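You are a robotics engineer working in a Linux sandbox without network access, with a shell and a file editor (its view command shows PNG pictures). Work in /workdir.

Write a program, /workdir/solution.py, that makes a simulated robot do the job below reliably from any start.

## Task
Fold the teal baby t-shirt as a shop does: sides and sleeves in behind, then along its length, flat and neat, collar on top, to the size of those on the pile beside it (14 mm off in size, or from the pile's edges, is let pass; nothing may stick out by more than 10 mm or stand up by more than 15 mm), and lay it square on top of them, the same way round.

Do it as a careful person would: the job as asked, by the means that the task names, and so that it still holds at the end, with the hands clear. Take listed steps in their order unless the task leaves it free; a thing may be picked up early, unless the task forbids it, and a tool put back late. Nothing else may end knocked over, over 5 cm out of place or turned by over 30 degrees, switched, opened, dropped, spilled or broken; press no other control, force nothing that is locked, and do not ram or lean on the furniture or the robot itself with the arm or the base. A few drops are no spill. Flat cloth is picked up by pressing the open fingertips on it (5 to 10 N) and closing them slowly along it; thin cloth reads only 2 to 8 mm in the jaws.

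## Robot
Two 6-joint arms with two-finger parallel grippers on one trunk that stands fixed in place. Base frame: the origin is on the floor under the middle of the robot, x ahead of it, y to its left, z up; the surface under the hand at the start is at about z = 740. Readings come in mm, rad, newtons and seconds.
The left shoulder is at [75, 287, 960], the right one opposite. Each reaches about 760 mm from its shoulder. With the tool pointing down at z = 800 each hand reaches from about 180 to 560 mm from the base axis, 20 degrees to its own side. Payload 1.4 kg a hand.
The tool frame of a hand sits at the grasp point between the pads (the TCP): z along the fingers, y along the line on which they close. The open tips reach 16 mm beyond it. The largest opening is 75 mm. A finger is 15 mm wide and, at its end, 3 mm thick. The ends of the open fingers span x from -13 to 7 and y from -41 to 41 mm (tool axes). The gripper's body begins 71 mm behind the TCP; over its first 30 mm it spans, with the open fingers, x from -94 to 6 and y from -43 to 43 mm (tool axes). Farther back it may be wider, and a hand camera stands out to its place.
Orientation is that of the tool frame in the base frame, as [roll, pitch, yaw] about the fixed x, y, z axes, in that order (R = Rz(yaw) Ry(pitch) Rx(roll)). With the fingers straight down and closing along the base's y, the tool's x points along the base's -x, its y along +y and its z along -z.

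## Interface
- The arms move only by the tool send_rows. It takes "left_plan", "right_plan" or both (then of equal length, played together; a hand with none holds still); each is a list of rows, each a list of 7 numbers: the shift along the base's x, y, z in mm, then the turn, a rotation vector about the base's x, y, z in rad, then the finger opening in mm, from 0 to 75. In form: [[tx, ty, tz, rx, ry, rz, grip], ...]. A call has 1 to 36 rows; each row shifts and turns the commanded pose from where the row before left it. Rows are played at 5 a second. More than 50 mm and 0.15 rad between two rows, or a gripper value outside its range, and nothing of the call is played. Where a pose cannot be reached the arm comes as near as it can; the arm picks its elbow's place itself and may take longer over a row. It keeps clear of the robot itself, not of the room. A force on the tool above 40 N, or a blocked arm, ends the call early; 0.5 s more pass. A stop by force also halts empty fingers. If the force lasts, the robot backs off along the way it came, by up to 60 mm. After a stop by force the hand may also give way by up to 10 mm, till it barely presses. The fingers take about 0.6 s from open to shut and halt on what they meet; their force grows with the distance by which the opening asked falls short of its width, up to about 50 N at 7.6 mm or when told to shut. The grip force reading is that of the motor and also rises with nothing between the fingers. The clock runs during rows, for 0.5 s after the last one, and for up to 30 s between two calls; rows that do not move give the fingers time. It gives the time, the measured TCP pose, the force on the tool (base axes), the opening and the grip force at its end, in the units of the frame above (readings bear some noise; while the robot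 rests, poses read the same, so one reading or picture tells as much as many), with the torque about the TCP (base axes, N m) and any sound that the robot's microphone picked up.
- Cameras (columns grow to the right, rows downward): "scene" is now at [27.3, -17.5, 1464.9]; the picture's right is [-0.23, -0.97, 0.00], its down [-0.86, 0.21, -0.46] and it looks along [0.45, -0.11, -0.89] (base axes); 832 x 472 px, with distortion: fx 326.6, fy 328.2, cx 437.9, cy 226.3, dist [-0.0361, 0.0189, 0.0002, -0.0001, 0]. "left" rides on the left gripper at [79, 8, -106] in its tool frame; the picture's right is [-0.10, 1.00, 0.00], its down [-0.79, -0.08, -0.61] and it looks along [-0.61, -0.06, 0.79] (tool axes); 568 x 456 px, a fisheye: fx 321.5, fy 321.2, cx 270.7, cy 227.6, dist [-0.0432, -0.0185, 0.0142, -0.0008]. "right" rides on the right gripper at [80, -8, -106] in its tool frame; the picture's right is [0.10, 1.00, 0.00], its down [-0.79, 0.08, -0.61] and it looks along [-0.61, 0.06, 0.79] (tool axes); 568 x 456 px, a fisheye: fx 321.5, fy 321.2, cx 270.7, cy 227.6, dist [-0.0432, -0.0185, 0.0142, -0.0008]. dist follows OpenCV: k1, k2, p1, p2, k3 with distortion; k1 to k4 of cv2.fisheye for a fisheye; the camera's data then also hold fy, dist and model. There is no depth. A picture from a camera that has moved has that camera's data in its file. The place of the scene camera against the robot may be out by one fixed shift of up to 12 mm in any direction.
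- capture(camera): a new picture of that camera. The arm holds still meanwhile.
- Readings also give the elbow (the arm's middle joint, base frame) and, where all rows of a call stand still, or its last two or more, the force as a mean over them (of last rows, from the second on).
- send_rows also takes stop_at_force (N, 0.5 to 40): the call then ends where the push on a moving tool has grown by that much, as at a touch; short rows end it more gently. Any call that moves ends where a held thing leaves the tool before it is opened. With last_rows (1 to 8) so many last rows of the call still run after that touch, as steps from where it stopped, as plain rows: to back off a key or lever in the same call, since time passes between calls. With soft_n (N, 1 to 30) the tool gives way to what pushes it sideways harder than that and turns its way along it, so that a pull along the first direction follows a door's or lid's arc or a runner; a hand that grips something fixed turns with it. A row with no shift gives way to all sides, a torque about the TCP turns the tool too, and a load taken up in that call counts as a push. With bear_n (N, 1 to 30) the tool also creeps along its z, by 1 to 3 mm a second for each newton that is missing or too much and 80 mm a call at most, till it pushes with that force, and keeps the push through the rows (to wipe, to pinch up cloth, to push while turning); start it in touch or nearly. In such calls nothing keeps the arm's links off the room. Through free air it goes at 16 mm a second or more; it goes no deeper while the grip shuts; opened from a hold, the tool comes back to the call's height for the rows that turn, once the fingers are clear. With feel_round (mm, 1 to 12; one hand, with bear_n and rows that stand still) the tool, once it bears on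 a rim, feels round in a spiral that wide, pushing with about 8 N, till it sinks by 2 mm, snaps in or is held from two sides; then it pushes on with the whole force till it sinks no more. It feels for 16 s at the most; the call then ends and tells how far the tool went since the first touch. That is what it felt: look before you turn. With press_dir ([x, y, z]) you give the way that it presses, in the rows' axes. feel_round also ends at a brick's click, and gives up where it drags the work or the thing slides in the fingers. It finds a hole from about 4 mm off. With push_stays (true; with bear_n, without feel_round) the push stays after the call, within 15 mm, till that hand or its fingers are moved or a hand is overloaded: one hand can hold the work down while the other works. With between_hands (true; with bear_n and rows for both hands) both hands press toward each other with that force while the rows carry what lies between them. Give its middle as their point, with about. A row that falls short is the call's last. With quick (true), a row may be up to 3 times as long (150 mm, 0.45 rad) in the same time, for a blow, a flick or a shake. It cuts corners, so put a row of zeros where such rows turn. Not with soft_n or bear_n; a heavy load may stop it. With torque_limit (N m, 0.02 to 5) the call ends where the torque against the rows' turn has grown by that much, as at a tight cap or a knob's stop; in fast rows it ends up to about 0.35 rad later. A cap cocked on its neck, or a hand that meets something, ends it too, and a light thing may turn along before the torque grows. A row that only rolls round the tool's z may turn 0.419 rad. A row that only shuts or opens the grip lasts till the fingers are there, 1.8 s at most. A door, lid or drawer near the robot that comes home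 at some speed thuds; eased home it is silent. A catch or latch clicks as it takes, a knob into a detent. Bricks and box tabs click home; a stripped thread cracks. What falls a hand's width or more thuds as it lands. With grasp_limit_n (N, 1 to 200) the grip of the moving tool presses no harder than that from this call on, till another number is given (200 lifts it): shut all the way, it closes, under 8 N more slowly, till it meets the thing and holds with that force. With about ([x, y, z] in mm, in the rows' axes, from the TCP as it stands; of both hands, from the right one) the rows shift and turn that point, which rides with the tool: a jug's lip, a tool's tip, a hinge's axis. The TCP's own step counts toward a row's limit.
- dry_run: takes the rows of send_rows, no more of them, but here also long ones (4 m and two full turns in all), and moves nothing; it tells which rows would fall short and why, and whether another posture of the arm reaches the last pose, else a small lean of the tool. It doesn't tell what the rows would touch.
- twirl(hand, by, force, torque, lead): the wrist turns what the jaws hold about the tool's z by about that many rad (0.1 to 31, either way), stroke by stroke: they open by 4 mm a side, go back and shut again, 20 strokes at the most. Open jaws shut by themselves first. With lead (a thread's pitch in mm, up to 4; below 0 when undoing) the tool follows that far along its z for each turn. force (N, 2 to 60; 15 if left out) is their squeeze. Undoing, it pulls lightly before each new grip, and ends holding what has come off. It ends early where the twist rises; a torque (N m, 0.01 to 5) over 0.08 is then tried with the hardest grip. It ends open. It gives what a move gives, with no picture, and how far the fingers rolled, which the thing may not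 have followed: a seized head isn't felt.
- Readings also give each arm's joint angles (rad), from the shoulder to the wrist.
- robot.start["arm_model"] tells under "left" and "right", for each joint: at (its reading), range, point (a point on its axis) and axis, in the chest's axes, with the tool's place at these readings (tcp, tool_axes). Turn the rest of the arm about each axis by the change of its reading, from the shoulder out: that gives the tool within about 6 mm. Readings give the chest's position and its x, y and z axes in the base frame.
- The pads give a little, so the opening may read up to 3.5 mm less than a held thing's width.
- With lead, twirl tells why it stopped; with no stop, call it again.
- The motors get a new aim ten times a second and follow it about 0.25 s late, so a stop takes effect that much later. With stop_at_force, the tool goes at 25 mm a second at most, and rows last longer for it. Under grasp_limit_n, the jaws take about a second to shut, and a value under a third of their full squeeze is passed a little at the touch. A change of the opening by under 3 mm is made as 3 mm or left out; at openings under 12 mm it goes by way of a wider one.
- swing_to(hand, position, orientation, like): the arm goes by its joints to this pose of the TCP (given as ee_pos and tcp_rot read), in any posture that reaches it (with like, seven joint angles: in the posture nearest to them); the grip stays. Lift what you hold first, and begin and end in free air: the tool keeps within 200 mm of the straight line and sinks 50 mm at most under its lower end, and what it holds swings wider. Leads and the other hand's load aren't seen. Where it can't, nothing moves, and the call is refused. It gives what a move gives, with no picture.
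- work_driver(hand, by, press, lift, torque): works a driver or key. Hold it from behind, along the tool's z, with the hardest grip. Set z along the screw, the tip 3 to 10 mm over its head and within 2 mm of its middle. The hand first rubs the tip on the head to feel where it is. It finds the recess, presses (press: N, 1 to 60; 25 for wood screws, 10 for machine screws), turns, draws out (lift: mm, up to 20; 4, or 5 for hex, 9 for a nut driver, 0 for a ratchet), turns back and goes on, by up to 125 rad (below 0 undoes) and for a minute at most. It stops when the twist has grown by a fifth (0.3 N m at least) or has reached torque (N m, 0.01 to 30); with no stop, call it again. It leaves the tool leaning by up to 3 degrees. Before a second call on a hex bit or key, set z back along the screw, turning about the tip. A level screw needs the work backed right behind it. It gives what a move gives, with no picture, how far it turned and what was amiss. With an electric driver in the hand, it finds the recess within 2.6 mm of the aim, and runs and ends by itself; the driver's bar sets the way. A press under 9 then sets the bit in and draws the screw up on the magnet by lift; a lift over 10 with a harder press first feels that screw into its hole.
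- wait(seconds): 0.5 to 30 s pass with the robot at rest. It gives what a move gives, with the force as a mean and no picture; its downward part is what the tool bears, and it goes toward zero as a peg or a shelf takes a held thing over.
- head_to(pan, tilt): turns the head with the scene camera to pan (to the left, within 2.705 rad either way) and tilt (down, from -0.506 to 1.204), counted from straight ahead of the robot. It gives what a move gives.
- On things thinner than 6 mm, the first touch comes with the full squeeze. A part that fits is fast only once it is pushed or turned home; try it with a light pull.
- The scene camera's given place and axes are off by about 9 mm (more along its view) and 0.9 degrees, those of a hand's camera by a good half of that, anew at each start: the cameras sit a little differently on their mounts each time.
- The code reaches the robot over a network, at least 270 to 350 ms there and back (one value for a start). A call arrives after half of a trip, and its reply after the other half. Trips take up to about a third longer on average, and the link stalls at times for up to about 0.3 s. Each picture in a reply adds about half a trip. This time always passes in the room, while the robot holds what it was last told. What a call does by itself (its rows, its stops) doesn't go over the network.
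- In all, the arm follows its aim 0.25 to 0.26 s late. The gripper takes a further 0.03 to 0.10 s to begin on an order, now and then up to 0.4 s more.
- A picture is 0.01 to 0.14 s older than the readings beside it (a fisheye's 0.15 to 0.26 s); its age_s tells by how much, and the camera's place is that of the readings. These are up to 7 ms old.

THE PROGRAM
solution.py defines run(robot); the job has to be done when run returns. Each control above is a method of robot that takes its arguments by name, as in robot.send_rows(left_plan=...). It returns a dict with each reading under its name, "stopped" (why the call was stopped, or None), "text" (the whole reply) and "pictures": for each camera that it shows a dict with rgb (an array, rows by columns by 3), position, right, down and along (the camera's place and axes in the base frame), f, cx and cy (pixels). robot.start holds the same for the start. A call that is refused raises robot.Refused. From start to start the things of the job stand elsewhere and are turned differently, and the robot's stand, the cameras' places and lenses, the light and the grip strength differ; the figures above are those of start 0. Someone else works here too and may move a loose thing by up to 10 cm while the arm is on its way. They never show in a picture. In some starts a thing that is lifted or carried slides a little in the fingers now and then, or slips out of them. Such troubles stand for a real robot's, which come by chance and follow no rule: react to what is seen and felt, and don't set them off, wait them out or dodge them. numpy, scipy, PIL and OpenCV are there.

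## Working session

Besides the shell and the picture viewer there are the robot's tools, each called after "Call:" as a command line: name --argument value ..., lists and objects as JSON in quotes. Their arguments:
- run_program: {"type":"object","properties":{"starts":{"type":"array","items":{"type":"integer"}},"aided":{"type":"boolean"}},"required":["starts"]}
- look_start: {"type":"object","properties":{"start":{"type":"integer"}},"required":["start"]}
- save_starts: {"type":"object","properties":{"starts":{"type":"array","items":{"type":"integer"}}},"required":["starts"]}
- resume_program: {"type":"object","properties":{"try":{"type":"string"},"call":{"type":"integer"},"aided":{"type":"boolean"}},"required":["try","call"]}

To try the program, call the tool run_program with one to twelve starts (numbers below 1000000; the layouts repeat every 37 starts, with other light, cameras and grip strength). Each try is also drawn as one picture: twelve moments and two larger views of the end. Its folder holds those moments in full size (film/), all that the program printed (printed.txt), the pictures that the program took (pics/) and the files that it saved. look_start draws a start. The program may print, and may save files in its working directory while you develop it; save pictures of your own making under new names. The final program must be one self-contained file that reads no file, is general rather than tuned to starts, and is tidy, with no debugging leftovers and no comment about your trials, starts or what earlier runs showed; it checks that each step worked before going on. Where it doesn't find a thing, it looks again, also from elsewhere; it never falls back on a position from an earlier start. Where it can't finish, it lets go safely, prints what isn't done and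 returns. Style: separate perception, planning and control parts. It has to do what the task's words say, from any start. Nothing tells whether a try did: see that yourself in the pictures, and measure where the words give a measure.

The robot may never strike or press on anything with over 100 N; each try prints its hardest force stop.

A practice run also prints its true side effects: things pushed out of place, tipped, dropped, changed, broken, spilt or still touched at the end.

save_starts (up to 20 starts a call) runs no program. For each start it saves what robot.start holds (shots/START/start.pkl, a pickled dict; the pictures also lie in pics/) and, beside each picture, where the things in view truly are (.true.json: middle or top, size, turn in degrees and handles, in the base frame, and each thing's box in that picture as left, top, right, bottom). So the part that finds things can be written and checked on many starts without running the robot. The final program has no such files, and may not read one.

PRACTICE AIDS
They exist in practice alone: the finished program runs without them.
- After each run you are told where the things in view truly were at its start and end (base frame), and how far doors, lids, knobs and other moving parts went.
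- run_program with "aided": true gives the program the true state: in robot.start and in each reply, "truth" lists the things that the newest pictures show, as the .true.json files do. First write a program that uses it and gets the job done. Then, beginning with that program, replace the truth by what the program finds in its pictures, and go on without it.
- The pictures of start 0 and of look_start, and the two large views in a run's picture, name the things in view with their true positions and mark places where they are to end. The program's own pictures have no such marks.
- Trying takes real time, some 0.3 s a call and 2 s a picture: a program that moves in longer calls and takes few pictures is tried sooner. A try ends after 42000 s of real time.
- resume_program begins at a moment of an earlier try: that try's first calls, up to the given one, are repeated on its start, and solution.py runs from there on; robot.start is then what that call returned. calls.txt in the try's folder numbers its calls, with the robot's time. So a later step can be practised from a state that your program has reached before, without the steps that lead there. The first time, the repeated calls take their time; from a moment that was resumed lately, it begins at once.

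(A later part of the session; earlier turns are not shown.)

View /workdir/dev/m.png

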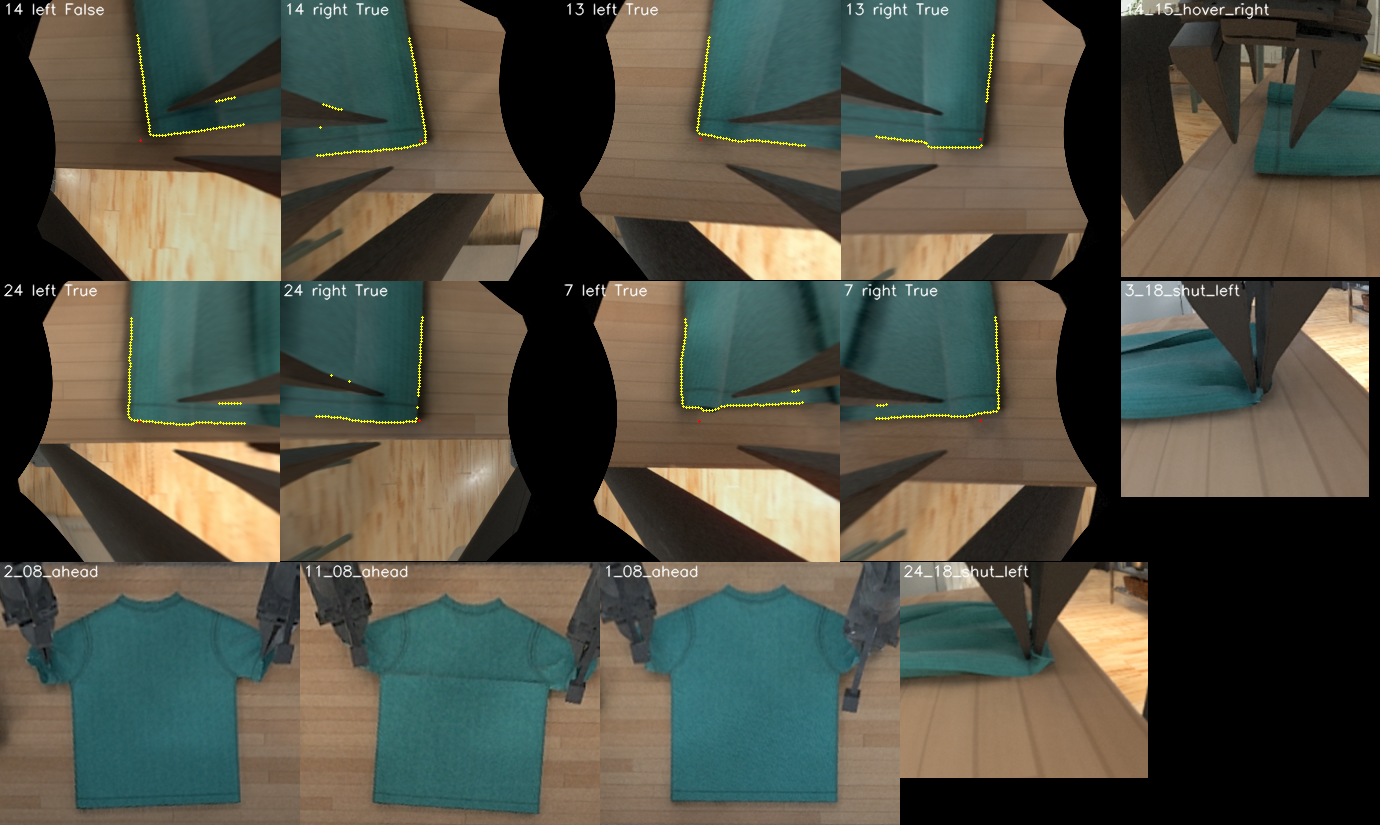

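```bash
cd /workdir/dev; wc -l *.py; cat a_geom.py; cat b_see.py
```

```text
   85 a_geom.py
  168 b_see.py
  165 c_kin.py
   24 cam.py
   53 e_ctl.py
   95 fake.py
   45 fitcol.py
   55 fitcol2.py
   30 kin.py
   13 lib.py
   25 show.py
   13 summ.py
   14 t.py
  302 x_exp.py
   38 x_probe.py
   40 z_dbg.py
    3 z_lay.py
 1168 total
import time
from collections import namedtuple

import cv2
import numpy as np
from scipy.ndimage import gaussian_filter1d, map_coordinates, minimum_filter1d
from scipy.optimize import least_squares
from scipy.spatial.transform import Rotation

HANDS = ("left", "right")
SIDE = {"left": 1.0, "right": -1.0}
UP = np.array([0.0, 0.0, 1.0])
TABLE_Z = 740.0
TIP = np.array([2.0, 0.0, 16.0])
DEG = np.pi / 180
FINGERS_DOWN = np.diag([-1.0, 1.0, -1.0])


def other(hand):
    return "right" if hand == "left" else "left"


def unit(v):
    return np.asarray(v, float) / max(np.linalg.norm(v), 1e-9)


def heading(angle):
    return np.array([np.cos(angle), np.sin(angle)])


def closing_line(angles):
    return heading(angles[0] + np.pi / 2)


def at_height(xy, height):
    return np.array([xy[0], xy[1], TABLE_Z + height])


def tool_axes(angles):
    """angles: yaw, lean, tilt. Fingers down, leant forward about the closing line, tilted left, then turned."""
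    turns = np.asarray(angles, float)[..., [1, 2, 0]] * [-1, 1, 1]
    return Rotation.from_euler("yxz", turns).as_matrix() @ FINGERS_DOWN


def tool_angles(axes):
    return Rotation.from_matrix(axes @ FINGERS_DOWN).as_euler("yxz")[[2, 0, 1]] * [1, -1, 1]


def turn_between(a, b):
    return Rotation.from_matrix(b @ a.T).as_rotvec()


class Frame:
    """A place and heading on the table: u runs toward the collar, v to the left."""

    def __init__(self, origin, angle):
        self.origin, self.angle = np.array(origin[:2], float), float(angle)
        self.u, self.v = heading(angle), heading(angle + np.pi / 2)

    def world(self, uv):
        uv = np.asarray(uv, float)
        return self.origin + uv[..., :1] * self.u + uv[..., 1:2] * self.v

    def local(self, xy):
        d = np.asarray(xy, float)[..., :2] - self.origin
        return np.stack([d @ self.u, d @ self.v], -1)


class Pose:
    """The point between the fingertips, the tool's angles and the opening."""

    def __init__(self, tip, angles, grip):
        self.tip, self.angles, self.grip = np.array(tip, float), np.array(angles, float), float(grip)
        self.axes = tool_axes(self.angles)

    @property
    def tcp(self):
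        return self.tip - self.axes @ TIP

    def moved(self, shift=(0, 0, 0), grip=None):
        return Pose(self.tip + shift, self.angles, self.grip if grip is None else grip)

    def toward(self, goal, share):
        return Pose(*(a + share * (b - a) for a, b in
                      ((self.tip, goal.tip), (self.angles, goal.angles), (self.grip, goal.grip))))


def mirrored(half):
    half = np.array(half, float)
    return np.vstack([half, half[::-1] * [1, -1]])


SHIRT = mirrored([(0, 134.5), (203, 134.5), (193, 173), (266, 210), (322, 118), (346, 54), (354, 45), (345, 22)])
STRIP = mirrored([(0, 80), (336, 81.5), (346, 54), (354, 45), (345, 22)])
FOLDED = mirrored([(-86, 0), (-82, 62), (-60, 70), (-15, 78), (55, 81), (72, 74), (78, 52), (86, 44), (79, 25)])


class View:
    """A picture and the camera that took it."""

    def __init__(self, picture):
        self.rgb = cv2.GaussianBlur(picture["rgb"].astype(np.float32), (0, 0), 0.6)
        self.place = np.array(picture["position"], float)
        self.axes = np.array([picture[name] for name in ("right", "down", "along")], float)
        self.lens = picture

    def pixels(self, points):
        x, y, z = np.moveaxis((np.asarray(points, float) - self.place) @ self.axes.T, -1, 0)
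        k = self.lens["dist"]
        if self.lens["model"] == "fisheye":
            radius = np.maximum(np.hypot(x, y), 1e-9)
            angle = np.arctan2(radius, z)
            scale = angle * np.polyval([k[3], k[2], k[1], k[0], 1], angle ** 2) / radius
            u, v = x * scale, y * scale
        else:
            a, b = x / np.maximum(z, 1.0), y / np.maximum(z, 1.0)
            square = a * a + b * b
            scale = np.polyval([k[4], k[1], k[0], 1], square)
            u = a * scale + 2 * k[2] * a * b + k[3] * (square + 2 * a * a)
            v = b * scale + 2 * k[3] * a * b + k[2] * (square + 2 * b * b)
        return np.stack([self.lens["cx"] + self.lens["f"] * u, self.lens["cy"] + self.lens["fy"] * v], -1)

    def centre_on_fingertips(self, pose):
        """A hand camera sits a little off its stated place: the fingertips in its picture tell how far."""
        def seen(points):
            return self.pixels(pose.tcp + np.array(points, float) @ pose.axes.T)

        stencil = np.zeros(self.rgb.shape[:2], np.float32)
        for margin, weight in ((3.0, -1.0), (0.0, 1.0)):
            for side in (1, -1):
                wedge = [(6, -margin, 11 + 2 * margin), (6, 2.5 + margin, 11 + 2 * margin),
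                         (6, 10 + margin, -11), (-2, -margin, -8)]
                corners = seen([(x, side * (pose.grip / 2 + y), z) for x, y, z in wedge])
                cv2.fillPoly(stencil, [np.round(corners * 16).astype(np.int32)], weight, shift=4)
        left, top, wide, tall = cv2.boundingRect((stencil != 0).astype(np.uint8))
        slack = 26
        window = self.rgb[top - slack:top + tall + slack, left - slack:left + wide + slack]
        plain = ~is_teal(window)
        dark = plain & (window[..., 0] < np.percentile(window[..., 0][plain], [10, 90]).mean())
        score = cv2.matchTemplate(dark.astype(np.float32), stencil[top:top + tall, left:left + wide], cv2.TM_CCORR)
        _, best, _, shift = cv2.minMaxLoc(cv2.GaussianBlur(score, (0, 0), 1.0))
        if best < 0.45 * (stencil > 0).sum():
            return False
        self.place -= (np.array(shift) - slack) @ self.axes[:2] * np.linalg.norm(pose.tip - self.place) / self.lens["f"]
        return True


def tealness(rgb):
    return (rgb[..., 1] - rgb[..., 0]) / (rgb[..., 1] + rgb[..., 0] + 8)


def warmth(rgb):
    return (rgb[..., 0] - rgb[..., 2]) / (rgb[..., 0] + rgb[..., 2] + 8)


def is_teal(rgb):
    return (tealness(rgb) > 0.1) & (warmth(rgb) < -0.05)


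def is_yellow(rgb):
    green = (2 * rgb[..., 1] - rgb[..., 0] - rgb[..., 2]) / (rgb.sum(-1) + 12)
    return (green > 0.055) & (warmth(rgb) > 0.2)


class Outline:
    """The rim of a patch seen from above. Where clear is set, the rim is the thing's own and not an arm's."""

    def __init__(self, points, normals, clear):
        self.points, self.normals, self.clear = points, normals, clear
        moments = cv2.moments(points.astype(np.float32))
        self.area = moments["m00"]
        self.centre = np.array([moments["m10"], moments["m01"]]) / max(self.area, 1.0)

    def rim(self, near=(0, 0), within=np.inf):
        keep = self.clear & (np.linalg.norm(self.points - near, axis=1) < within)
        return self.points[keep], self.normals[keep]


class TopView:
    """The level plane at one height, redrawn from a view at a pixel a millimetre."""

    def __init__(self, view, low, high, height):
        self.low = np.round(low)
        x, y = np.meshgrid(np.arange(self.low[0], high[0]), np.arange(self.low[1], high[1]))
        where = view.pixels(np.dstack([x, y, np.full_like(x, TABLE_Z + height)])).astype(np.float32)
        self.rgb = cv2.remap(view.rgb, where, None, cv2.INTER_LINEAR)

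    def colour(self, points):
        where = (np.asarray(points) - self.low).astype(np.float32)
        return cv2.remap(self.rgb, where.reshape(1, -1, 2), None, cv2.INTER_LINEAR).reshape(where.shape[:-1] + (3,))

    def outlines(self, is_colour, least=1500):
        mask = cv2.morphologyEx(is_colour(self.rgb).astype(np.uint8), cv2.MORPH_OPEN, np.ones((3, 3), np.uint8))
        found = []
        for contour in cv2.findContours(mask, cv2.RETR_EXTERNAL, cv2.CHAIN_APPROX_NONE)[0]:
            if cv2.contourArea(contour) >= least:
                points = gaussian_filter1d(contour[:, 0] + self.low, 1.5, axis=0, mode="wrap")
                normals = units(np.roll(points, -4, 0) - np.roll(points, 4, 0))[:, ::-1] * [-1, 1]
                beyond = self.colour(points + 6 * normals)
                wood = ((warmth(beyond) > max(0.55 * np.percentile(warmth(beyond), 80), 0.08))
                        & (beyond[:, 0] > 0.5 * np.percentile(beyond[:, 0], 80)))
                found.append(Outline(points + 0.5 * normals, normals, minimum_filter1d(wood, 7, mode="wrap")))
        return sorted(found, key=lambda outline: -outline.area)


Fit = namedtuple("Fit", "frame share scale")


def match(shape, rim, guess, reach, turn, scale=0.0):
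    """The frame in which a polygon best fits a rim, near a guess, and the share of the rim that then fits."""
    pad = 80
    low = np.floor(shape.min(0)) - pad
    inside = np.zeros((np.ptp(shape, axis=0) + 2 * pad).astype(int)[::-1], np.uint8)
    cv2.fillPoly(inside, [np.round((shape - low) * 16).astype(np.int32)], 1, shift=4)
    depth = cv2.distanceTransform(1 - inside, cv2.DIST_L2, 5) - cv2.distanceTransform(inside, cv2.DIST_L2, 5)
    depth = cv2.GaussianBlur(depth, (0, 0), 1.0)
    every = max(len(rim[0]) // 120, 1)
    points, normals = rim[0][::every], rim[1][::every]
    probes = guess.local(np.vstack([points + 3 * normals, points - 3 * normals]))
    wanted, pivot = np.repeat([3.0, -3.0], len(points)), probes.mean(0)

    def misfit(x, order):
        x = np.atleast_2d(x)[:, None]
        d = (probes - pivot) * (1 + x[..., 3:4])
        cos, sin = np.cos(x[..., 2]), np.sin(x[..., 2])
        u, v = np.moveaxis(pivot - low + x[..., :2], -1, 0) + np.array([cos * d[..., 0] - sin * d[..., 1],
                                                                        sin * d[..., 0] + cos * d[..., 1]])
        return map_coordinates(depth, [v, u], order=order, mode="nearest") - wanted

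    steps = np.arange(-(reach // 5), reach // 5 + 1) * 5.0
    turns = np.arange(-(turn // 0.07), turn // 0.07 + 1) * 0.07
    tries = np.stack(np.meshgrid(steps, steps, turns, [0.0]), -1).reshape(-1, 4)
    doubt = np.array([reach, reach, turn, max(scale, 1e-5)]) / 4
    costs = np.minimum(misfit(tries, 0) ** 2, 64).mean(1) + 0.1 * ((tries / doubt) ** 2).sum(1)
    x = least_squares(lambda x: np.append(misfit(x, 1)[0], x / doubt), tries[np.argmin(costs)],
                      loss="soft_l1", f_scale=2.0, x_scale=doubt, max_nfev=25).x
    frame = Frame((0, 0), guess.angle - x[2])
    frame.origin = guess.world(pivot) - frame.world(pivot + x[:2])
    return Fit(frame, float((abs(misfit(x, 1)) < 4).mean()), 1 + x[3])


def table_edges(top, middle):
    """The table's far and right edges: where the wood's colour ends, beyond the things that lie on it."""
    wood = np.where(is_teal(top.rgb) | is_yellow(top.rgb), np.nan, warmth(top.rgb))
    column, row = np.round(middle - top.low).astype(int)

    def drop(lines):
        profile = np.ma.median(np.ma.masked_invalid(lines), axis=0).filled(np.nanmedian(lines))
        return int(np.argmin(gaussian_filter1d(profile, 4, order=1)))

    far = column + drop(wood[max(row - 150, 0):row + 300:6, column:])
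    right = row - drop(wood[row::-1, max(far - 260, 0):far - 20:6].T)
    return top.low[0] + far, top.low[1] + right
```

```bash
cd /workdir/dev; cat c_kin.py; cat e_ctl.py; cat z_dbg.py
```

```text
SHOULDER = {"left": np.array([60.0, 300.0, 960.0]), "right": np.array([60.0, -300.0, 960.0])}
UPPER_ARM, FOREARM = 264.0, 252.3
HAND_BALLS = np.array([(93, 0, -122, 20), (40, 0, -120, 12), (-45, 0, -141, 36), (-11, 25, -71, 30),
                       (-11, -25, -71, 30), (-73, 30, -79, 26), (-73, -30, -79, 26),
                       (-8, 0, -33, 29), (3, 0, 5, 12)], float)
RADII = np.concatenate([[38, 38, 38, 57, 44, 36, 34, 34, 42, 42], HAND_BALLS[:, 3]])
FORK = np.array([0, 0, 5, 0, 12, 12] + [0] * (len(RADII) - 6))


def dot(a, b):
    return (a * b).sum(-1, keepdims=True)


def units(v):
    return v / np.maximum(np.linalg.norm(v, axis=-1, keepdims=True), 1e-9)


def posture(hand, tips, axes):
    """For many poses: how far the arm is from its joints' limits, and the centres of balls that fill it."""
    x, y, z = axes[:, :, 0], axes[:, :, 1], axes[:, :, 2]
    tcp = tips - axes @ TIP
    knuckle = tcp - 44 * x - 169.9 * z
    out = units((knuckle - SHOULDER[hand]) * [1, 1, 0])
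    across = np.cross(UP, out)
    link = units(z - dot(z, across) * across)
    wrist, shoulder = knuckle - 70.4 * link, SHOULDER[hand] + 20 * out

    def slope(v):
        return np.arctan2(v[:, 2:], dot(v, out))

    span = np.linalg.norm(wrist - shoulder, axis=1, keepdims=True)
    rise = slope(wrist - shoulder) + np.arccos(
        np.clip((UPPER_ARM ** 2 + span ** 2 - FOREARM ** 2) / (2 * UPPER_ARM * span), -1, 1))
    elbow = shoulder + UPPER_ARM * (np.cos(rise) * out + np.sin(rise) * UP)
    pitch = slope(wrist - elbow) - slope(link) - 0.24
    level = units(across - dot(across, z) * z)
    roll = np.arctan2(dot(np.cross(y, level), z), dot(level, y))
    slack = np.hstack([508 - span, span - 110, 200 * (1.52 - abs(pitch)), 200 * (2.02 - abs(roll)),
                       200 * (1.4 - abs(np.arcsin(np.clip(dot(z, across), -1, 1))))]).min(1)
    bulge = np.cross(units(wrist - elbow), across)
    balls = [shoulder + s * (elbow - shoulder) for s in (0.25, 0.5, 0.75, 1)]
    balls += [elbow + s * (wrist - elbow) + b * bulge for s, b in ((0.28, 40), (0.48, 25), (0.65, 15), (0.83, 10))]
    on_hand = tcp[:, None] + np.einsum("nij,kj->nki", axes, HAND_BALLS[:, :3])
    return slack, np.concatenate([np.stack(balls + [wrist, knuckle], 1), on_hand], 1)


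class Room:
    """What the arms keep clear of: the robot's own shelf, the table, the wall and the cupboard on the right."""

    def __init__(self, far, right):
        self.far, self.right = far, right

    def clearance(self, hand, balls):
        x, y, z = np.moveaxis(balls, -1, 0)
        cupboard = np.hypot(np.maximum(self.far - 355 - x, 0), np.maximum(y - self.right + 62, 0))
        furniture = (np.minimum(cupboard - FORK, self.far - x) - RADII).min(1) - 12
        table = (z - TABLE_Z - RADII)[:, :-2].min(1) - 12
        beyond = np.stack([x - 157, abs(y) - 430, abs(z - 830) - 32])
        shelf = np.linalg.norm(np.maximum(beyond, 0), axis=0) + np.minimum(beyond.max(0), 0)
        foot = np.hypot(np.hypot(x - 60, y - SHOULDER[hand][1]), np.maximum(z - 1000, 0)) - 54
        body = (np.minimum(shelf, foot) - RADII)[:, 8:].min(1)
        folded = np.linalg.norm(balls[:, 10:, None] - balls[:, None, :3], axis=3) - RADII[10:, None] - RADII[:3]
        return [furniture, table, body, folded.min((1, 2)) - 5]

    def spare(self, poses):
        """poses: hand -> (tips, angles). The room to spare in mm, a row for each kind of limit."""
        arms = {hand: posture(hand, tips, tool_axes(angles)) for hand, (tips, angles) in poses.items()}
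        spare = [row for hand, (slack, balls) in arms.items() for row in [slack] + self.clearance(hand, balls)]
        if len(arms) == 2:
            apart = np.linalg.norm(arms["left"][1][:, 3:, None] - arms["right"][1][:, None, 3:], axis=3)
            apart = apart - RADII[3:, None] - RADII[3:]
            spare += [apart[:, :7].min((1, 2)) - 26, apart[:, :, :7].min((1, 2)) - 26,
                      apart[:, 7:, 7:].min((1, 2)) - 10]
        return np.array(spare)

    def least_spare(self, paths):
        count = max(len(p) for p in paths.values())
        padded = {h: p + p[-1:] * (count - len(p)) for h, p in paths.items()}
        return self.spare({h: (np.array([q.tip for q in p]), np.array([q.angles for q in p]))
                           for h, p in padded.items()}).min()


class Move:
    """A hand's wished way from one pose to another, and how freely the planner may depart from it."""

    def __init__(self, start, goal, arch=0.0, free_start=(0, 0, 0), free_goal=(0, 0, 0), roam=0.0, way=None):
        self.start, self.goal, self.roam = start, goal, roam
        self.freedom = np.array([free_start, free_goal, (0.3, 0.25, 0.25)], float)
        self.way = arch_way(start.tip, goal.tip, arch) if way is None else np.array(way, float)

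    def at(self, t, x):
        """Tips and angles at the shares t of the way, for each row of departures x."""
        t = np.asarray(t, float)
        length = np.concatenate([[0], np.cumsum(np.linalg.norm(np.diff(self.way, axis=0), axis=1) + 1e-6)])
        tips = np.stack([np.interp(t * length[-1], length, c) for c in self.way.T], -1)
        t = t[None, :, None]
        bump = 4 * t * (1 - t)
        first, last, middle = (self.freedom[k] * x[:, None, 3 * k:3 * k + 3] for k in range(3))
        angles = (1 - t) * (self.start.angles + first) + t * (self.goal.angles + last) + bump * middle
        shift = self.roam * x[:, None, 9:12]
        shift[..., 2] = np.maximum(shift[..., 2], 0)
        return tips + bump * shift, angles


def arch_way(start, goal, height):
    """The way of a held edge over its fold line: short of taut, so that the rest is not dragged along."""
    s = np.linspace(-1, 1, 81)[:, None]
    power = np.where(s < 0, 1.4, 1.6)
    return start + (s + 1) / 2 * (goal - start) + height * (1 - abs(s) ** power) ** (1 / power) * UP


def minimise(residuals, size):
    """Damped Gauss-Newton from the wish itself and, if that stays tight, from the best of some samples."""
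    def descend(x):
        for _ in range(14):
            r = residuals(np.vstack([x, x + 0.02 * np.eye(size)]))
            slope = (r[1:] - r[0]) / 0.02
            steps = np.array([np.linalg.solve(slope @ slope.T + damping * np.eye(size), -slope @ r[0])
                              for damping in (0, 3, 30, 300)])
            tries = x + np.vstack([steps, 0.4 * steps])
            costs = (residuals(tries) ** 2).sum(1)
            if costs.min() > 0.99 * (r[0] ** 2).sum() - 1e-3:
                return (r[0] ** 2).sum(), x
            x = tries[np.argmin(costs)]
        return costs.min(), x

    best = descend(np.zeros(size))
    if best[0] > 12:
        samples = np.random.default_rng(0).normal(size=(120, size))
        seeds = samples[np.argsort((residuals(samples) ** 2).sum(1))[:2]]
        best = min([best] + [descend(x) for x in seeds], key=lambda found: found[0])
    return best[1]


def plan_moves(room, moves, step=45.0, hover=0.0):
    """Paths for hands that move together, each from its first pose to its last, at most step mm a row."""
    checks = np.linspace(0, 1, 15)

    def residuals(x):
        poses = {}
        for k, (hand, move) in enumerate(moves.items()):
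            tips, angles = move.at(np.append(checks, [0, 1]), x[:, 12 * k:12 * k + 12])
            tips[:, -2:, 2] += hover
            poses[hand] = tips.reshape(-1, 3), angles.reshape(-1, 3)
        spare = room.spare(poses).T.reshape(len(x), -1)
        return np.hstack([x, np.minimum(spare - 8, 0) / 4])

    x = minimise(residuals, 12 * len(moves))
    for count in range(2, 100):
        t = np.linspace(0, 1, count + 1)
        t = 0.7 * t + 0.3 * (3 * t ** 2 - 2 * t ** 3)
        ways = [move.at(t, x[None, 12 * k:12 * k + 12]) for k, move in enumerate(moves.values())]
        if all(np.linalg.norm(np.diff(tips[0], axis=0), axis=1).max() <= step
               and np.linalg.norm(np.diff(angles[0], axis=0), axis=1).max() <= 0.135 for tips, angles in ways):
            break
    return {hand: [Pose(*pose, move.goal.grip) for pose in zip(tips[0], angles[0])]
            for (hand, move), (tips, angles) in zip(moves.items(), ways)}


def line(start, goal, step=45.0, least=1):
    turn = np.linalg.norm(goal.angles - start.angles)
    count = max(least, int(np.ceil(max(np.linalg.norm(goal.tip - start.tip) / step, turn / 0.135))))
    return [start.toward(goal, (k + 1) / count) for k in range(count)]


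class Trouble(Exception):
    """A step did not go as planned."""


class Arms:
    """Plays paths of poses and keeps track of where the hands were told to be."""

    def __init__(self, robot):
        self.robot, self.reading = robot, robot.start
        self.aim = {h: self.pose(h) for h in HANDS}
        self.room = None

    def pose(self, hand):
        axes = Rotation.from_euler("xyz", self.reading[hand + "_tcp_rot"]).as_matrix()
        return Pose(self.reading[hand + "_ee_pos"] + axes @ TIP, tool_angles(axes), min(75.0, self.opening(hand)))

    def opening(self, hand):
        return float(self.reading[hand + "_opening"])

    def play(self, paths, **options):
        """True if all rows were played; otherwise the aims are set to where the hands are."""
        dense = {h: [self.aim[h]] for h in paths}
        for k in range(max(len(p) for p in paths.values())):
            goals = {h: p[min(k, len(p) - 1)] for h, p in paths.items()}
            count = max(len(line(dense[h][-1], g, 47.0)) for h, g in goals.items())
            for h, g in goals.items():
                dense[h] += line(dense[h][-1], g, 47.0, count)
        rows = {h: [np.concatenate([b.tcp - a.tcp, turn_between(a.axes, b.axes), [np.clip(b.grip, 0, 75)]]).tolist()
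                    for a, b in zip(p, p[1:])] for h, p in dense.items()}
        for first in range(0, len(dense[next(iter(paths))]) - 1, 36):
            self.reading = self.robot.send_rows(**{h + "_plan": r[first:first + 36] for h, r in rows.items()}, **options)
            for h, p in dense.items():
                self.aim[h] = p[min(first + 36, len(p) - 1)]
            DBG.call(self, dense, options)  # DEV
            if self.reading["stopped"] or "out of reach" in self.reading["text"]:
                for h in paths:
                    self.aim[h] = self.pose(h).moved(grip=self.aim[h].grip)
                return False
        return True

    def route(self, goals, starts=None):
        """Free paths to these poses; a hand without a goal is kept clear of."""
        starts = starts or self.aim
        moves = {h: Move(starts[h], goals[h], roam=45.0) for h in goals}
        still = [h for h in HANDS if h not in goals]
        for h in still:
            moves[h] = Move(self.aim[h], self.aim[h])
            moves[h].freedom *= 0
        paths = plan_moves(self.room, moves)
        DBG.spare(self.room, paths)  # DEV
        return {h: paths[h][1:] for h in goals}


class Dbg:
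    def __init__(s):
        s.f = open('log.txt', 'w'); s.t0 = time.time(); s.n = 0; s.t = 0; s.arms = None
    def p(s, *a):
        print(*[np.round(x, 1) if isinstance(x, (np.ndarray, float)) else x for x in a], file=s.f, flush=True)
    def call(s, arms, paths, options):
        r = arms.reading; s.arms = arms
        s.k = getattr(s, 'k', 0); out = '  t%.1f w%.0f n%d %s' % (r['time_s'], time.time() - s.t0, max(map(len, paths.values())), ','.join(options))
        for h in paths:
            m = arms.pose(h); a = arms.aim[h]
            out += ' |%s tip %s err %s r%s F %s op %.1f' % (h[0], m.tip.round(0), (m.tip - a.tip).round(1), (turn_between(a.axes, m.axes) / DEG).round(0), np.round(r[h + '_force']), arms.opening(h))
        print(out.replace('. ', ' ').replace('.]', ']').replace('  ', ' '), r['stopped'] or '', file=s.f, flush=True)
        extra = [l for l in r['text'].split('\n') if not l.startswith(('left', 'right', 'time', 'chest', 'head'))]
        extra += [l for l in r['text'].split('\n') if 'reach' in l]
        if any(extra): s.p('     ', str(extra)[:400])
    def spare(s, room, paths):
        a = room.spare({h: (np.array([q.tip for q in p]), np.array([q.angles for q in p])) for h, p in paths.items()})
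        i, j = np.unravel_index(a.argmin(), a.shape)
        names = [h[0] + n for h in paths for n in ('Reach', 'Furn', 'Table', 'Body', 'Fold')] + ['AA', 'AA', 'HH']
        if a.min() < 3: s.p('   route spare', round(a.min()), names[i], '%d/%d' % (j, a.shape[1]))
    def truth(s, r, tag=''):
        for t in r.get('truth', []):
            if 'teal' in t['name']:
                s.p('   TRUE', tag, str({k: v for k, v in t.items() if k not in ('name', 'box', 'corners')}).replace('.0', ''))
            if 'yellow' in t['name']:
                s.p('   TRUE pile', t['centre'], t['yaw'])
    def snap(s, robot, cam, tag, arms=None):
        r = robot.capture(camera=cam)
        s.keep(r, cam, tag, arms or s.arms)
        return r
    def keep(s, r, cam, tag, arms):
        import pickle
        s.n += 1
        with open('snap_%02d_%s_%s.pkl' % (s.n, tag, cam), 'wb') as f:
            pickle.dump(dict(pic=r['pictures'][cam], truth=r.get('truth'), reading={k: v for k, v in (arms.reading if arms else {}).items() if k not in ('pictures', 'text')}), f)


DBG = Dbg()
```

```bash
cd /workdir/dev; cat x_exp.py
```

```text
PARK = {"left": Pose([265, 420, 965], [30 * DEG, 0, 0], 40), "right": Pose([205, -235, 975], [0, 4 * DEG, 0], 40)}
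AREA = (100, -420), (880, 650)
PILE_TOP = 40.0
WORLD = Frame((0, 0), 0)


def must(ok):
    if not ok:
        raise Trouble('stopped')


def reflect(point, a, b):
    along = unit(np.subtract(b, a))
    d = np.subtract(point, a)
    return a + 2 * (d @ along) * along - d


def fold_way(here, flat, goal, arch):
    way = arch_way(flat, goal, arch)
    return np.vstack([here, way[np.argmin(np.linalg.norm(way - here, axis=1)) + 3:]])


class Grab:
    def __init__(self, spot, inward, opening, yaw, lean=0.0):
        self.spot, self.opening = np.array(spot, float), opening
        self.angles = np.array([yaw, lean, 0.0])
        self.sense = np.sign(closing_line(self.angles) @ inward)

    @property
    def inward(self):
        return np.append(self.sense * closing_line(self.angles), 0)


class Job:
    def __init__(self, robot):
        self.robot, self.arms = robot, Arms(robot)
        self.bias = {h: np.zeros(3) for h in HANDS}
        self.aligned = set()
        self.lift = 0.0

    def at(self, hand, xy, height):
        return at_height(xy, height) + self.bias[hand]

    def scene(self, tag):
        r = DBG.snap(self.robot, 'scene', tag, self.arms); DBG.truth(r, tag)
        view = View(r['pictures']['scene'])
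        view.place[2] += self.lift
        return view

    def shirt(self, tag, height=3):
        return TopView(self.scene(tag), *AREA, height).outlines(is_teal)[0]

    def survey(self):
        self.robot.head_to(pan=0.2, tilt=1.05)
        self.arms.room = Room(900, -600)
        must(self.arms.play(self.arms.route(PARK)))
        view = self.scene('start')
        shirt = TopView(view, *AREA, 3).outlines(is_teal)[0]
        fit = match(SHIRT, shirt.rim(), Frame(shirt.centre - [178, 0], 0), 30, 0.6, 0.2)
        self.lift = (fit.scale - 1) * (view.place[2] - TABLE_Z)
        view.place[2] += self.lift
        top = TopView(view, *AREA, 3)
        shirt = top.outlines(is_teal)[0]
        self.F = match(SHIRT, shirt.rim(), Frame(shirt.centre - 178 * fit.frame.u, fit.frame.angle), 20, 0.1).frame
        self.edges = np.array(table_edges(top, shirt.centre))
        self.arms.room = Room(*self.edges)
        self.find_pile(view)
        DBG.p('lift', self.lift, 'F', self.F.origin, self.F.angle / DEG, 'edges', self.edges, 'pile', self.P.origin, self.P.angle / DEG)

    def find_pile(self, view):
        pile = TopView(view, *AREA, PILE_TOP - 8).outlines(is_yellow)[0]
        self.P = match(FOLDED, (pile.points, pile.normals), Frame(pile.centre, 0), 10, 0.8).frame

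    def align(self, hand, shape, frame, spot, colour=is_teal, height=3):
        r = DBG.snap(self.robot, hand, 'hover', self.arms)
        view, pose = View(r['pictures'][hand]), self.arms.pose(hand)
        ok = view.centre_on_fingertips(pose)
        top = TopView(view, pose.tip[:2] - 140, pose.tip[:2] + 140, height + self.bias[hand][2])
        seen = top.outlines(colour)[0]
        if colour is is_yellow:
            seen.clear[:] = top.colour(seen.points + 6 * seen.normals)[:, 0] > 0.55 * np.median(top.colour(seen.points - 6 * seen.normals)[:, 0])
        fit = match(shape, seen.rim(pose.tip[:2], 105), Frame(frame.origin + self.bias[hand][:2], frame.angle), 50, 0.15, 0.1)
        self.bias[hand][:2] = fit.frame.world(frame.local(spot)) - spot
        DBG.p('   align', hand, ok, self.bias[hand], 'turn', (fit.frame.angle - frame.angle) / DEG, 'share', round(fit.share * 100), 'scale', round(fit.scale * 100))
        if not self.aligned:
            self.bias[other(hand)] = self.bias[hand].copy()
            self.arms.room = Room(*(self.edges + self.bias[hand][:2]))
        self.aligned.add(hand)

    def open_pose(self, hand, grab, height):
        return Pose(self.at(hand, grab.spot, height) - grab.inward * (grab.opening / 2 + 1.5), grab.angles, grab.opening)

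    def take(self, grabs, shape, frame, thick=3, park=()):
        arms = self.arms
        way = arms.route({**{h: self.open_pose(h, g, thick + 42) for h, g in grabs.items()}, **{h: PARK[h] for h in park}})
        for h, g in grabs.items():
            way[h] += [self.open_pose(h, g, thick + 20)] * 2
        must(arms.play(way))
        for h, g in grabs.items():
            self.align(h, shape, frame, g.spot, height=3 if thick < 20 else 7)
        far = max(np.linalg.norm(self.open_pose(h, g, thick + 20).tip - arms.aim[h].tip) for h, g in grabs.items())
        paths = {}
        for h, g in grabs.items():
            p = self.open_pose(h, g, 3)
            paths[h] = ([self.open_pose(h, g, thick + 18)] * 2 if far > 12 else []) + [self.open_pose(h, g, thick + 9), p] + [p] * 4
        must(arms.play(paths, bear_n=6, press_dir=[0, 0, -1]))
        for h in grabs:
            DBG.snap(self.robot, h, 'press')
        for h, g in grabs.items():
            p = arms.aim[h]
            paths[h] = [p.moved(g.inward * (p.grip / 2 * s * .8 + .3 * k), p.grip * (1 - s)) for k, s in enumerate((.2, .4, .6, .8, 1, 1))]
        must(arms.play(paths, bear_n=6, press_dir=[0, 0, -1]))
        for h in grabs:
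            z = arms.pose(h).tip[2]
            arms.aim[h].tip[2] = z - 4.5
            self.bias[h][2] = z - TABLE_Z - 1
            DBG.snap(self.robot, h, 'shut')

    def let_go(self, grabs, opening=22, tag='over'):
        out, moves, k = {}, {}, opening / 22
        for h, g in grabs.items():
            DBG.snap(self.robot, h, tag)
            Q = self.arms.aim[h]
            d = np.append(g.sense * closing_line(Q.angles), 0)
            out[h] = [Q.moved(d * 1, 12 * k), Q.moved(d * 4 * k, opening)]
            way = [Q.tip + d * a * k + b * UP for a, b in ((4, 0), (10, 3), (13, 15), (4, 45))]
            moves[h] = Move(out[h][-1], Pose(way[-1], Q.angles, opening), 0, (0, 0, 0), (.1, .3, .5), way=way)
        away = plan_moves(self.arms.room, moves, 18); DBG.spare(self.arms.room, away)
        way = self.arms.route({h: PARK[h] for h in grabs}, {h: away[h][-1] for h in grabs})
        if not self.arms.play({h: out[h] + away[h][1:] + way[h] for h in grabs}):
            must(self.arms.play(self.arms.route({h: PARK[h] for h in grabs})))

    def cuff_move(self, hand, F, grab=None):
        k, v = SIDE[hand], V
        uv = np.array([v['cu'], k * (173 + (v['cu'] - 193) * .507 - 18)])
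        end = reflect(uv, np.array([0, k * v['hemv']]), np.array([336, k * v['shv']]))
        slant = np.arctan2(v['shv'] - v['hemv'], 336)
        first = grab.angles if grab else np.array([F.angle + k * 22 * DEG, 0, 0])
        flat, goal = self.at(hand, F.world(uv), 0), self.at(hand, F.world(end), 17)
        here = self.arms.aim[hand].tip if grab else flat
        last = [2 * F.angle - first[0] + 2 * k * slant, 0, k * 18 * DEG]
        move = Move(Pose(here, first, 0), Pose(goal, last, 0), 0, (0, 0, 0) if grab else (.22, .4, 0), (.12, .4, .3),
                    way=fold_way(here, flat, goal, .45 * np.linalg.norm(uv - end)))
        path = plan_moves(self.arms.room, {hand: move}, 32, 0 if grab else 45)[hand]
        spare = self.arms.room.least_spare({hand: path})
        DBG.p('cuff', hand, 'spare', spare, np.round(path[0].angles / DEG), np.round(path[-1].angles / DEG))
        return path, Grab(F.world(uv), -k * F.v, 31, *path[0].angles[:2]), spare

    def sides(self):
        arms, F = self.arms, self.F
        grabs = {'left': self.cuff_move('left', F)[1]}
        self.take(grabs, SHIRT, F)
        for left in (0, 25, 50, 75):
            if self.cuff_move('right', Frame(F.origin + [0, left], F.angle))[2] > 2:
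                break
        if left:
            p = arms.aim['left']; q = p.moved([0, left + 4, 22])
            must(arms.play({'left': [p.moved([0, 0, 12])] + line(p.moved([0, 0, 12]), q, 15)}))
            F = match(SHIRT, self.shirt('left').rim(), Frame(F.origin + [0, left], F.angle), 30, .2).frame
        grabs['right'] = self.cuff_move('right', F)[1]
        self.take({'right': grabs['right']}, SHIRT, F)
        ahead = 228 - (F.origin[0] + self.bias['left'][0]) + 70 * abs(np.sin(F.angle))
        if ahead > 8:
            paths = {}
            for h in HANDS:
                p = arms.aim[h]; p = p.moved([0, 0, max(self.at(h, (0, 0), 12)[2] - p.tip[2], 0)])
                paths[h] = [p] + line(p, p.moved([ahead + 5, 0, 0]), 15)
            must(arms.play(paths))
            F = match(SHIRT, self.shirt('ahead').rim(), Frame(F.origin + [ahead, 0], F.angle), 30, .2).frame
        for h in ('right', 'left'):
            must(arms.play({h: self.cuff_move(h, F, grabs[h])[0][1:]}))
            self.scene('held')
            self.let_go({h: grabs[h]})
            seen = self.shirt('folded', 5)
            half = np.vstack([SHIRT[SHIRT[:, 1] > 0], STRIP[STRIP[:, 1] < 0]]) if h == 'right' else STRIP
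            G = match(half, seen.rim(), F, 30, .2).frame
            DBG.p('drift', F.local(G.origin), F.local(G.world([350, 0])), 'widths', self.widths(seen, G))
            F = G
        self.F = F
        return seen

    def widths(self, seen, F):
        uv = F.local(seen.points)
        return np.array([[(k * uv[abs(uv[:, 0] - u) < 8, 1]).max(initial=0) for u in (16, 100, 180, 250, 320)] for k in (1, -1)])

    def length(self, seen):
        arms, F = self.arms, self.F
        w = self.widths(seen, F)[:, 0]
        uv = {h: np.array([20, SIDE[h] * (w[i] - V['hin'])]) for i, h in enumerate(HANDS)}
        wish = {h: np.array([F.angle - SIDE[h] * 90 * DEG, 30 * DEG, 0]) for h in HANDS}
        moves = {h: Move(Pose(self.at(h, F.world(uv[h] - [18, 0]), 0), wish[h], 35), Pose(self.at(h, F.world(uv[h] - [18, 0]), 45), wish[h], 35), 0, (.2, .15, 0), (.2, .15, 0)) for h in HANDS}
        paths = plan_moves(arms.room, moves)
        DBG.p('hem spare', arms.room.least_spare(paths), [np.round(p[0].angles / DEG) for p in paths.values()])
        grabs = {h: Grab(F.world(uv[h]), F.u, 35, *paths[h][0].angles[:2]) for h in HANDS}
        self.take(grabs, seen.points, WORLD, 8)
        back = max(np.mean([arms.aim[h].tip[0] for h in HANDS]) - 240, 0)
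        moves = {}
        for h in HANDS:
            p = arms.aim[h]; q = p.tip + np.append(-back * F.u, 125)
            moves[h] = Move(p, Pose(q, wish[h], 0), 0, (0, 0, 0), (.15, .2, .3), way=[p.tip, p.tip + [0, 0, 25], q])
        paths = plan_moves(arms.room, moves, 30); DBG.spare(arms.room, paths)
        must(arms.play({h: p[1:] + p[-1:] for h, p in paths.items()}))
        seen = self.shirt('drawn', 5)
        guess = Frame(F.origin - (back + 65) * F.u, F.angle)
        G = match(STRIP, seen.rim(guess.world([354, 0]), 170), guess, 50, .15).frame
        DBG.p('drawn', back, F.local(G.origin), (G.angle - F.angle) / DEG)
        F = self.F = G
        for h in HANDS:
            p = arms.aim[h]
            flat, goal = self.at(h, F.world(uv[h]), 0), self.at(h, F.world([V['hem'] - 20, uv[h][1]]), 22)
            last = [F.angle - SIDE[h] * 90 * DEG, 30 * DEG, -grabs[h].sense * 10 * DEG]
            moves[h] = Move(p, Pose(goal, last, 0), 0, (0, 0, 0), (.15, .2, .4), way=fold_way(p.tip, flat, goal, 137))
        paths = plan_moves(arms.room, moves, 32, 20); DBG.p('length spare', arms.room.least_spare(paths), [np.round(p[-1].angles / DEG) for p in paths.values()])
        must(arms.play({h: p[1:] for h, p in paths.items()}))
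        self.scene('hemheld')
        self.let_go(grabs, 26)

    def packet(self, tag, angle, height):
        view = self.scene(tag)
        seen = TopView(view, *AREA, height).outlines(is_teal)[0]
        (x, y), _, a = cv2.minAreaRect(seen.points.astype(np.float32))
        K = Frame((x, y), angle + (a * DEG - angle + np.pi / 4) % (np.pi / 2) - np.pi / 4)
        size = np.ptp(K.local(seen.points), axis=0)
        DBG.p('packet', K.origin, K.angle / DEG, size)
        return view, seen, K, size

    def carry(self):
        arms, h = self.arms, 'left'
        view, seen, K, size = self.packet('packet', self.F.angle, 12)
        self.find_pile(view); P = self.P
        deep = V['deep']
        if V['hold'] == 'side':
            reach, d0, yaw0, m, yaw1, width = size[1] / 2 - deep, -K.v, K.angle, -P.v, P.angle, size[1]
        else:
            reach, d0, yaw0, m, yaw1, width = size[0] / 2 - deep - 6, -K.u, K.angle - np.pi / 2, P.u, P.angle + np.pi / 2, size[0]
        hang = reach + width / 2
        spot, end = K.origin - d0 * reach, P.origin + m * reach
        sense = np.sign(closing_line([yaw0]) @ d0)
        move = Move(Pose(self.at(h, spot - d0 * 22, 0), [yaw0, 0, 0], 0), Pose(self.at(h, spot, 50), [yaw0, 0, 0], 0), 0, (.1, .4, 0), (.1, .4, .3))
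        first = plan_moves(arms.room, {h: move})[h][0].angles
        grab = Grab(spot, d0, deep + 18, *first[:2])

        def lay():
            foot = end - m * (hang + 6)
            a = np.linspace(0, np.pi / 2, 30)[:, None]
            way = self.at(h, foot, PILE_TOP + 16) + np.sin(a) ** 1.15 * np.append(m, 0) * (hang + 6) + np.cos(a) ** 1.15 * UP * (hang - 4)
            yaw = yaw1 + first[0] - yaw0
            move = Move(Pose(way[0], [yaw, first[1] * V['keep'], -sense * 10 * DEG], 0), Pose(way[-1], [yaw, first[1] * V['keep'], -sense * V['tilt'] * DEG], 0), 0, (.06, .25, .4), (.06, .25, .5), way=way)
            path = plan_moves(arms.room, {h: move}, 22, 20)[h]
            DBG.p('lay spare', arms.room.least_spare({h: path}), np.round(first / DEG), np.round(path[0].angles / DEG), np.round(path[-1].angles / DEG))
            return path

        keep = self.bias[h].copy()
        last = lay()[-1]
        look = Pose(last.tip + [0, 0, 15], last.angles * [1, 1, .5 if V['hold'] == 'side' else 1], 44)
        high = Pose(look.tip + [-20, 0, 30], look.angles, 44)
        way = arms.route({h: high})
        way[h] += [look] * 2
        must(arms.play(way))
        self.align(h, FOLDED, P, end, is_yellow, PILE_TOP - 8)
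        path = lay()
        self.bias[h] = keep
        must(arms.play({h: [high]}))
        self.take({h: grab}, seen.points, WORLD, 28)
        p = arms.aim[h]
        a = np.linspace(0, np.pi / 2, 20)[:, None]
        way = p.tip + (1 - np.cos(a)) * np.append(d0, 0) * hang * .5 + np.sin(a) * UP * (path[0].tip[2] + 12 - p.tip[2])
        up = plan_moves(arms.room, {h: Move(p, Pose(way[-1], p.angles, 0), 0, (0, 0, 0), (.2, .3, .3), way=way)}, 30)[h]
        must(arms.play({h: up[1:]}))
        self.scene('hang'); DBG.snap(self.robot, 'left', 'hang')
        over = plan_moves(arms.room, {h: Move(up[-1], path[0].moved([0, 0, 12]), roam=20)}, 30)[h]; DBG.spare(arms.room, {h: over})
        watch = Pose([max(P.origin[0] - 120, 290), P.origin[1] - 380, 880], [42 * DEG, 35 * DEG, 0], 75)
        must(arms.play({h: over[1:] + path[:1], 'right': [arms.aim['right']] * max(len(over) - 9, 0) + line(arms.aim['right'], watch)}))
        self.scene('above'); DBG.snap(self.robot, 'right', 'above')
        n = len(path) // 2
        must(arms.play({h: path[1:n + 1]}))
        DBG.snap(self.robot, 'right', 'half')
        must(arms.play({h: path[n + 1:]}))
        DBG.snap(self.robot, 'right', 'laid')
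        self.let_go({h: grab}, 34)
        DBG.snap(self.robot, 'right', 'end')
        must(arms.play(arms.route(PARK)))
        view, seen, K, size = self.packet('end', P.angle, PILE_TOP + 12)
        DBG.p('RESULT', P.local(K.origin), (K.angle - P.angle) / DEG, size)


V = dict(cu=228, hemv=68, shv=83, hin=17, hem=344, hold='side', deep=26, keep=1, tilt=25)
VAR = {0: {}, 14: dict(deep=36), 13: dict(cu=215, tilt=40), 12: dict(hemv=72, shv=82), 2: dict(deep=20), 30: dict(hemv=64, shv=85),
       3: dict(hold='end', keep=0), 7: dict(hold='end', keep=0, deep=20, cu=215), 11: dict(hold='end', keep=0, deep=36), 24: dict(hold='end', keep=0, hemv=72, shv=82),
       17: dict(hold='end', keep=0, tilt=40, hem=336), 1: dict(hold='end', keep=0, hemv=64, shv=85)}


def run(robot):
    t = {x['name']: x for x in robot.start['truth']}
    c = np.array(t['teal baby t-shirt']['centre'][:2])
    V.update(VAR.get(min(LAYOUTS, key=lambda i: np.linalg.norm(c - LAYOUTS[i])), {})); DBG.p(V)
    job = Job(robot)
    job.survey()
    job.length(job.sides())
    job.carry()
```

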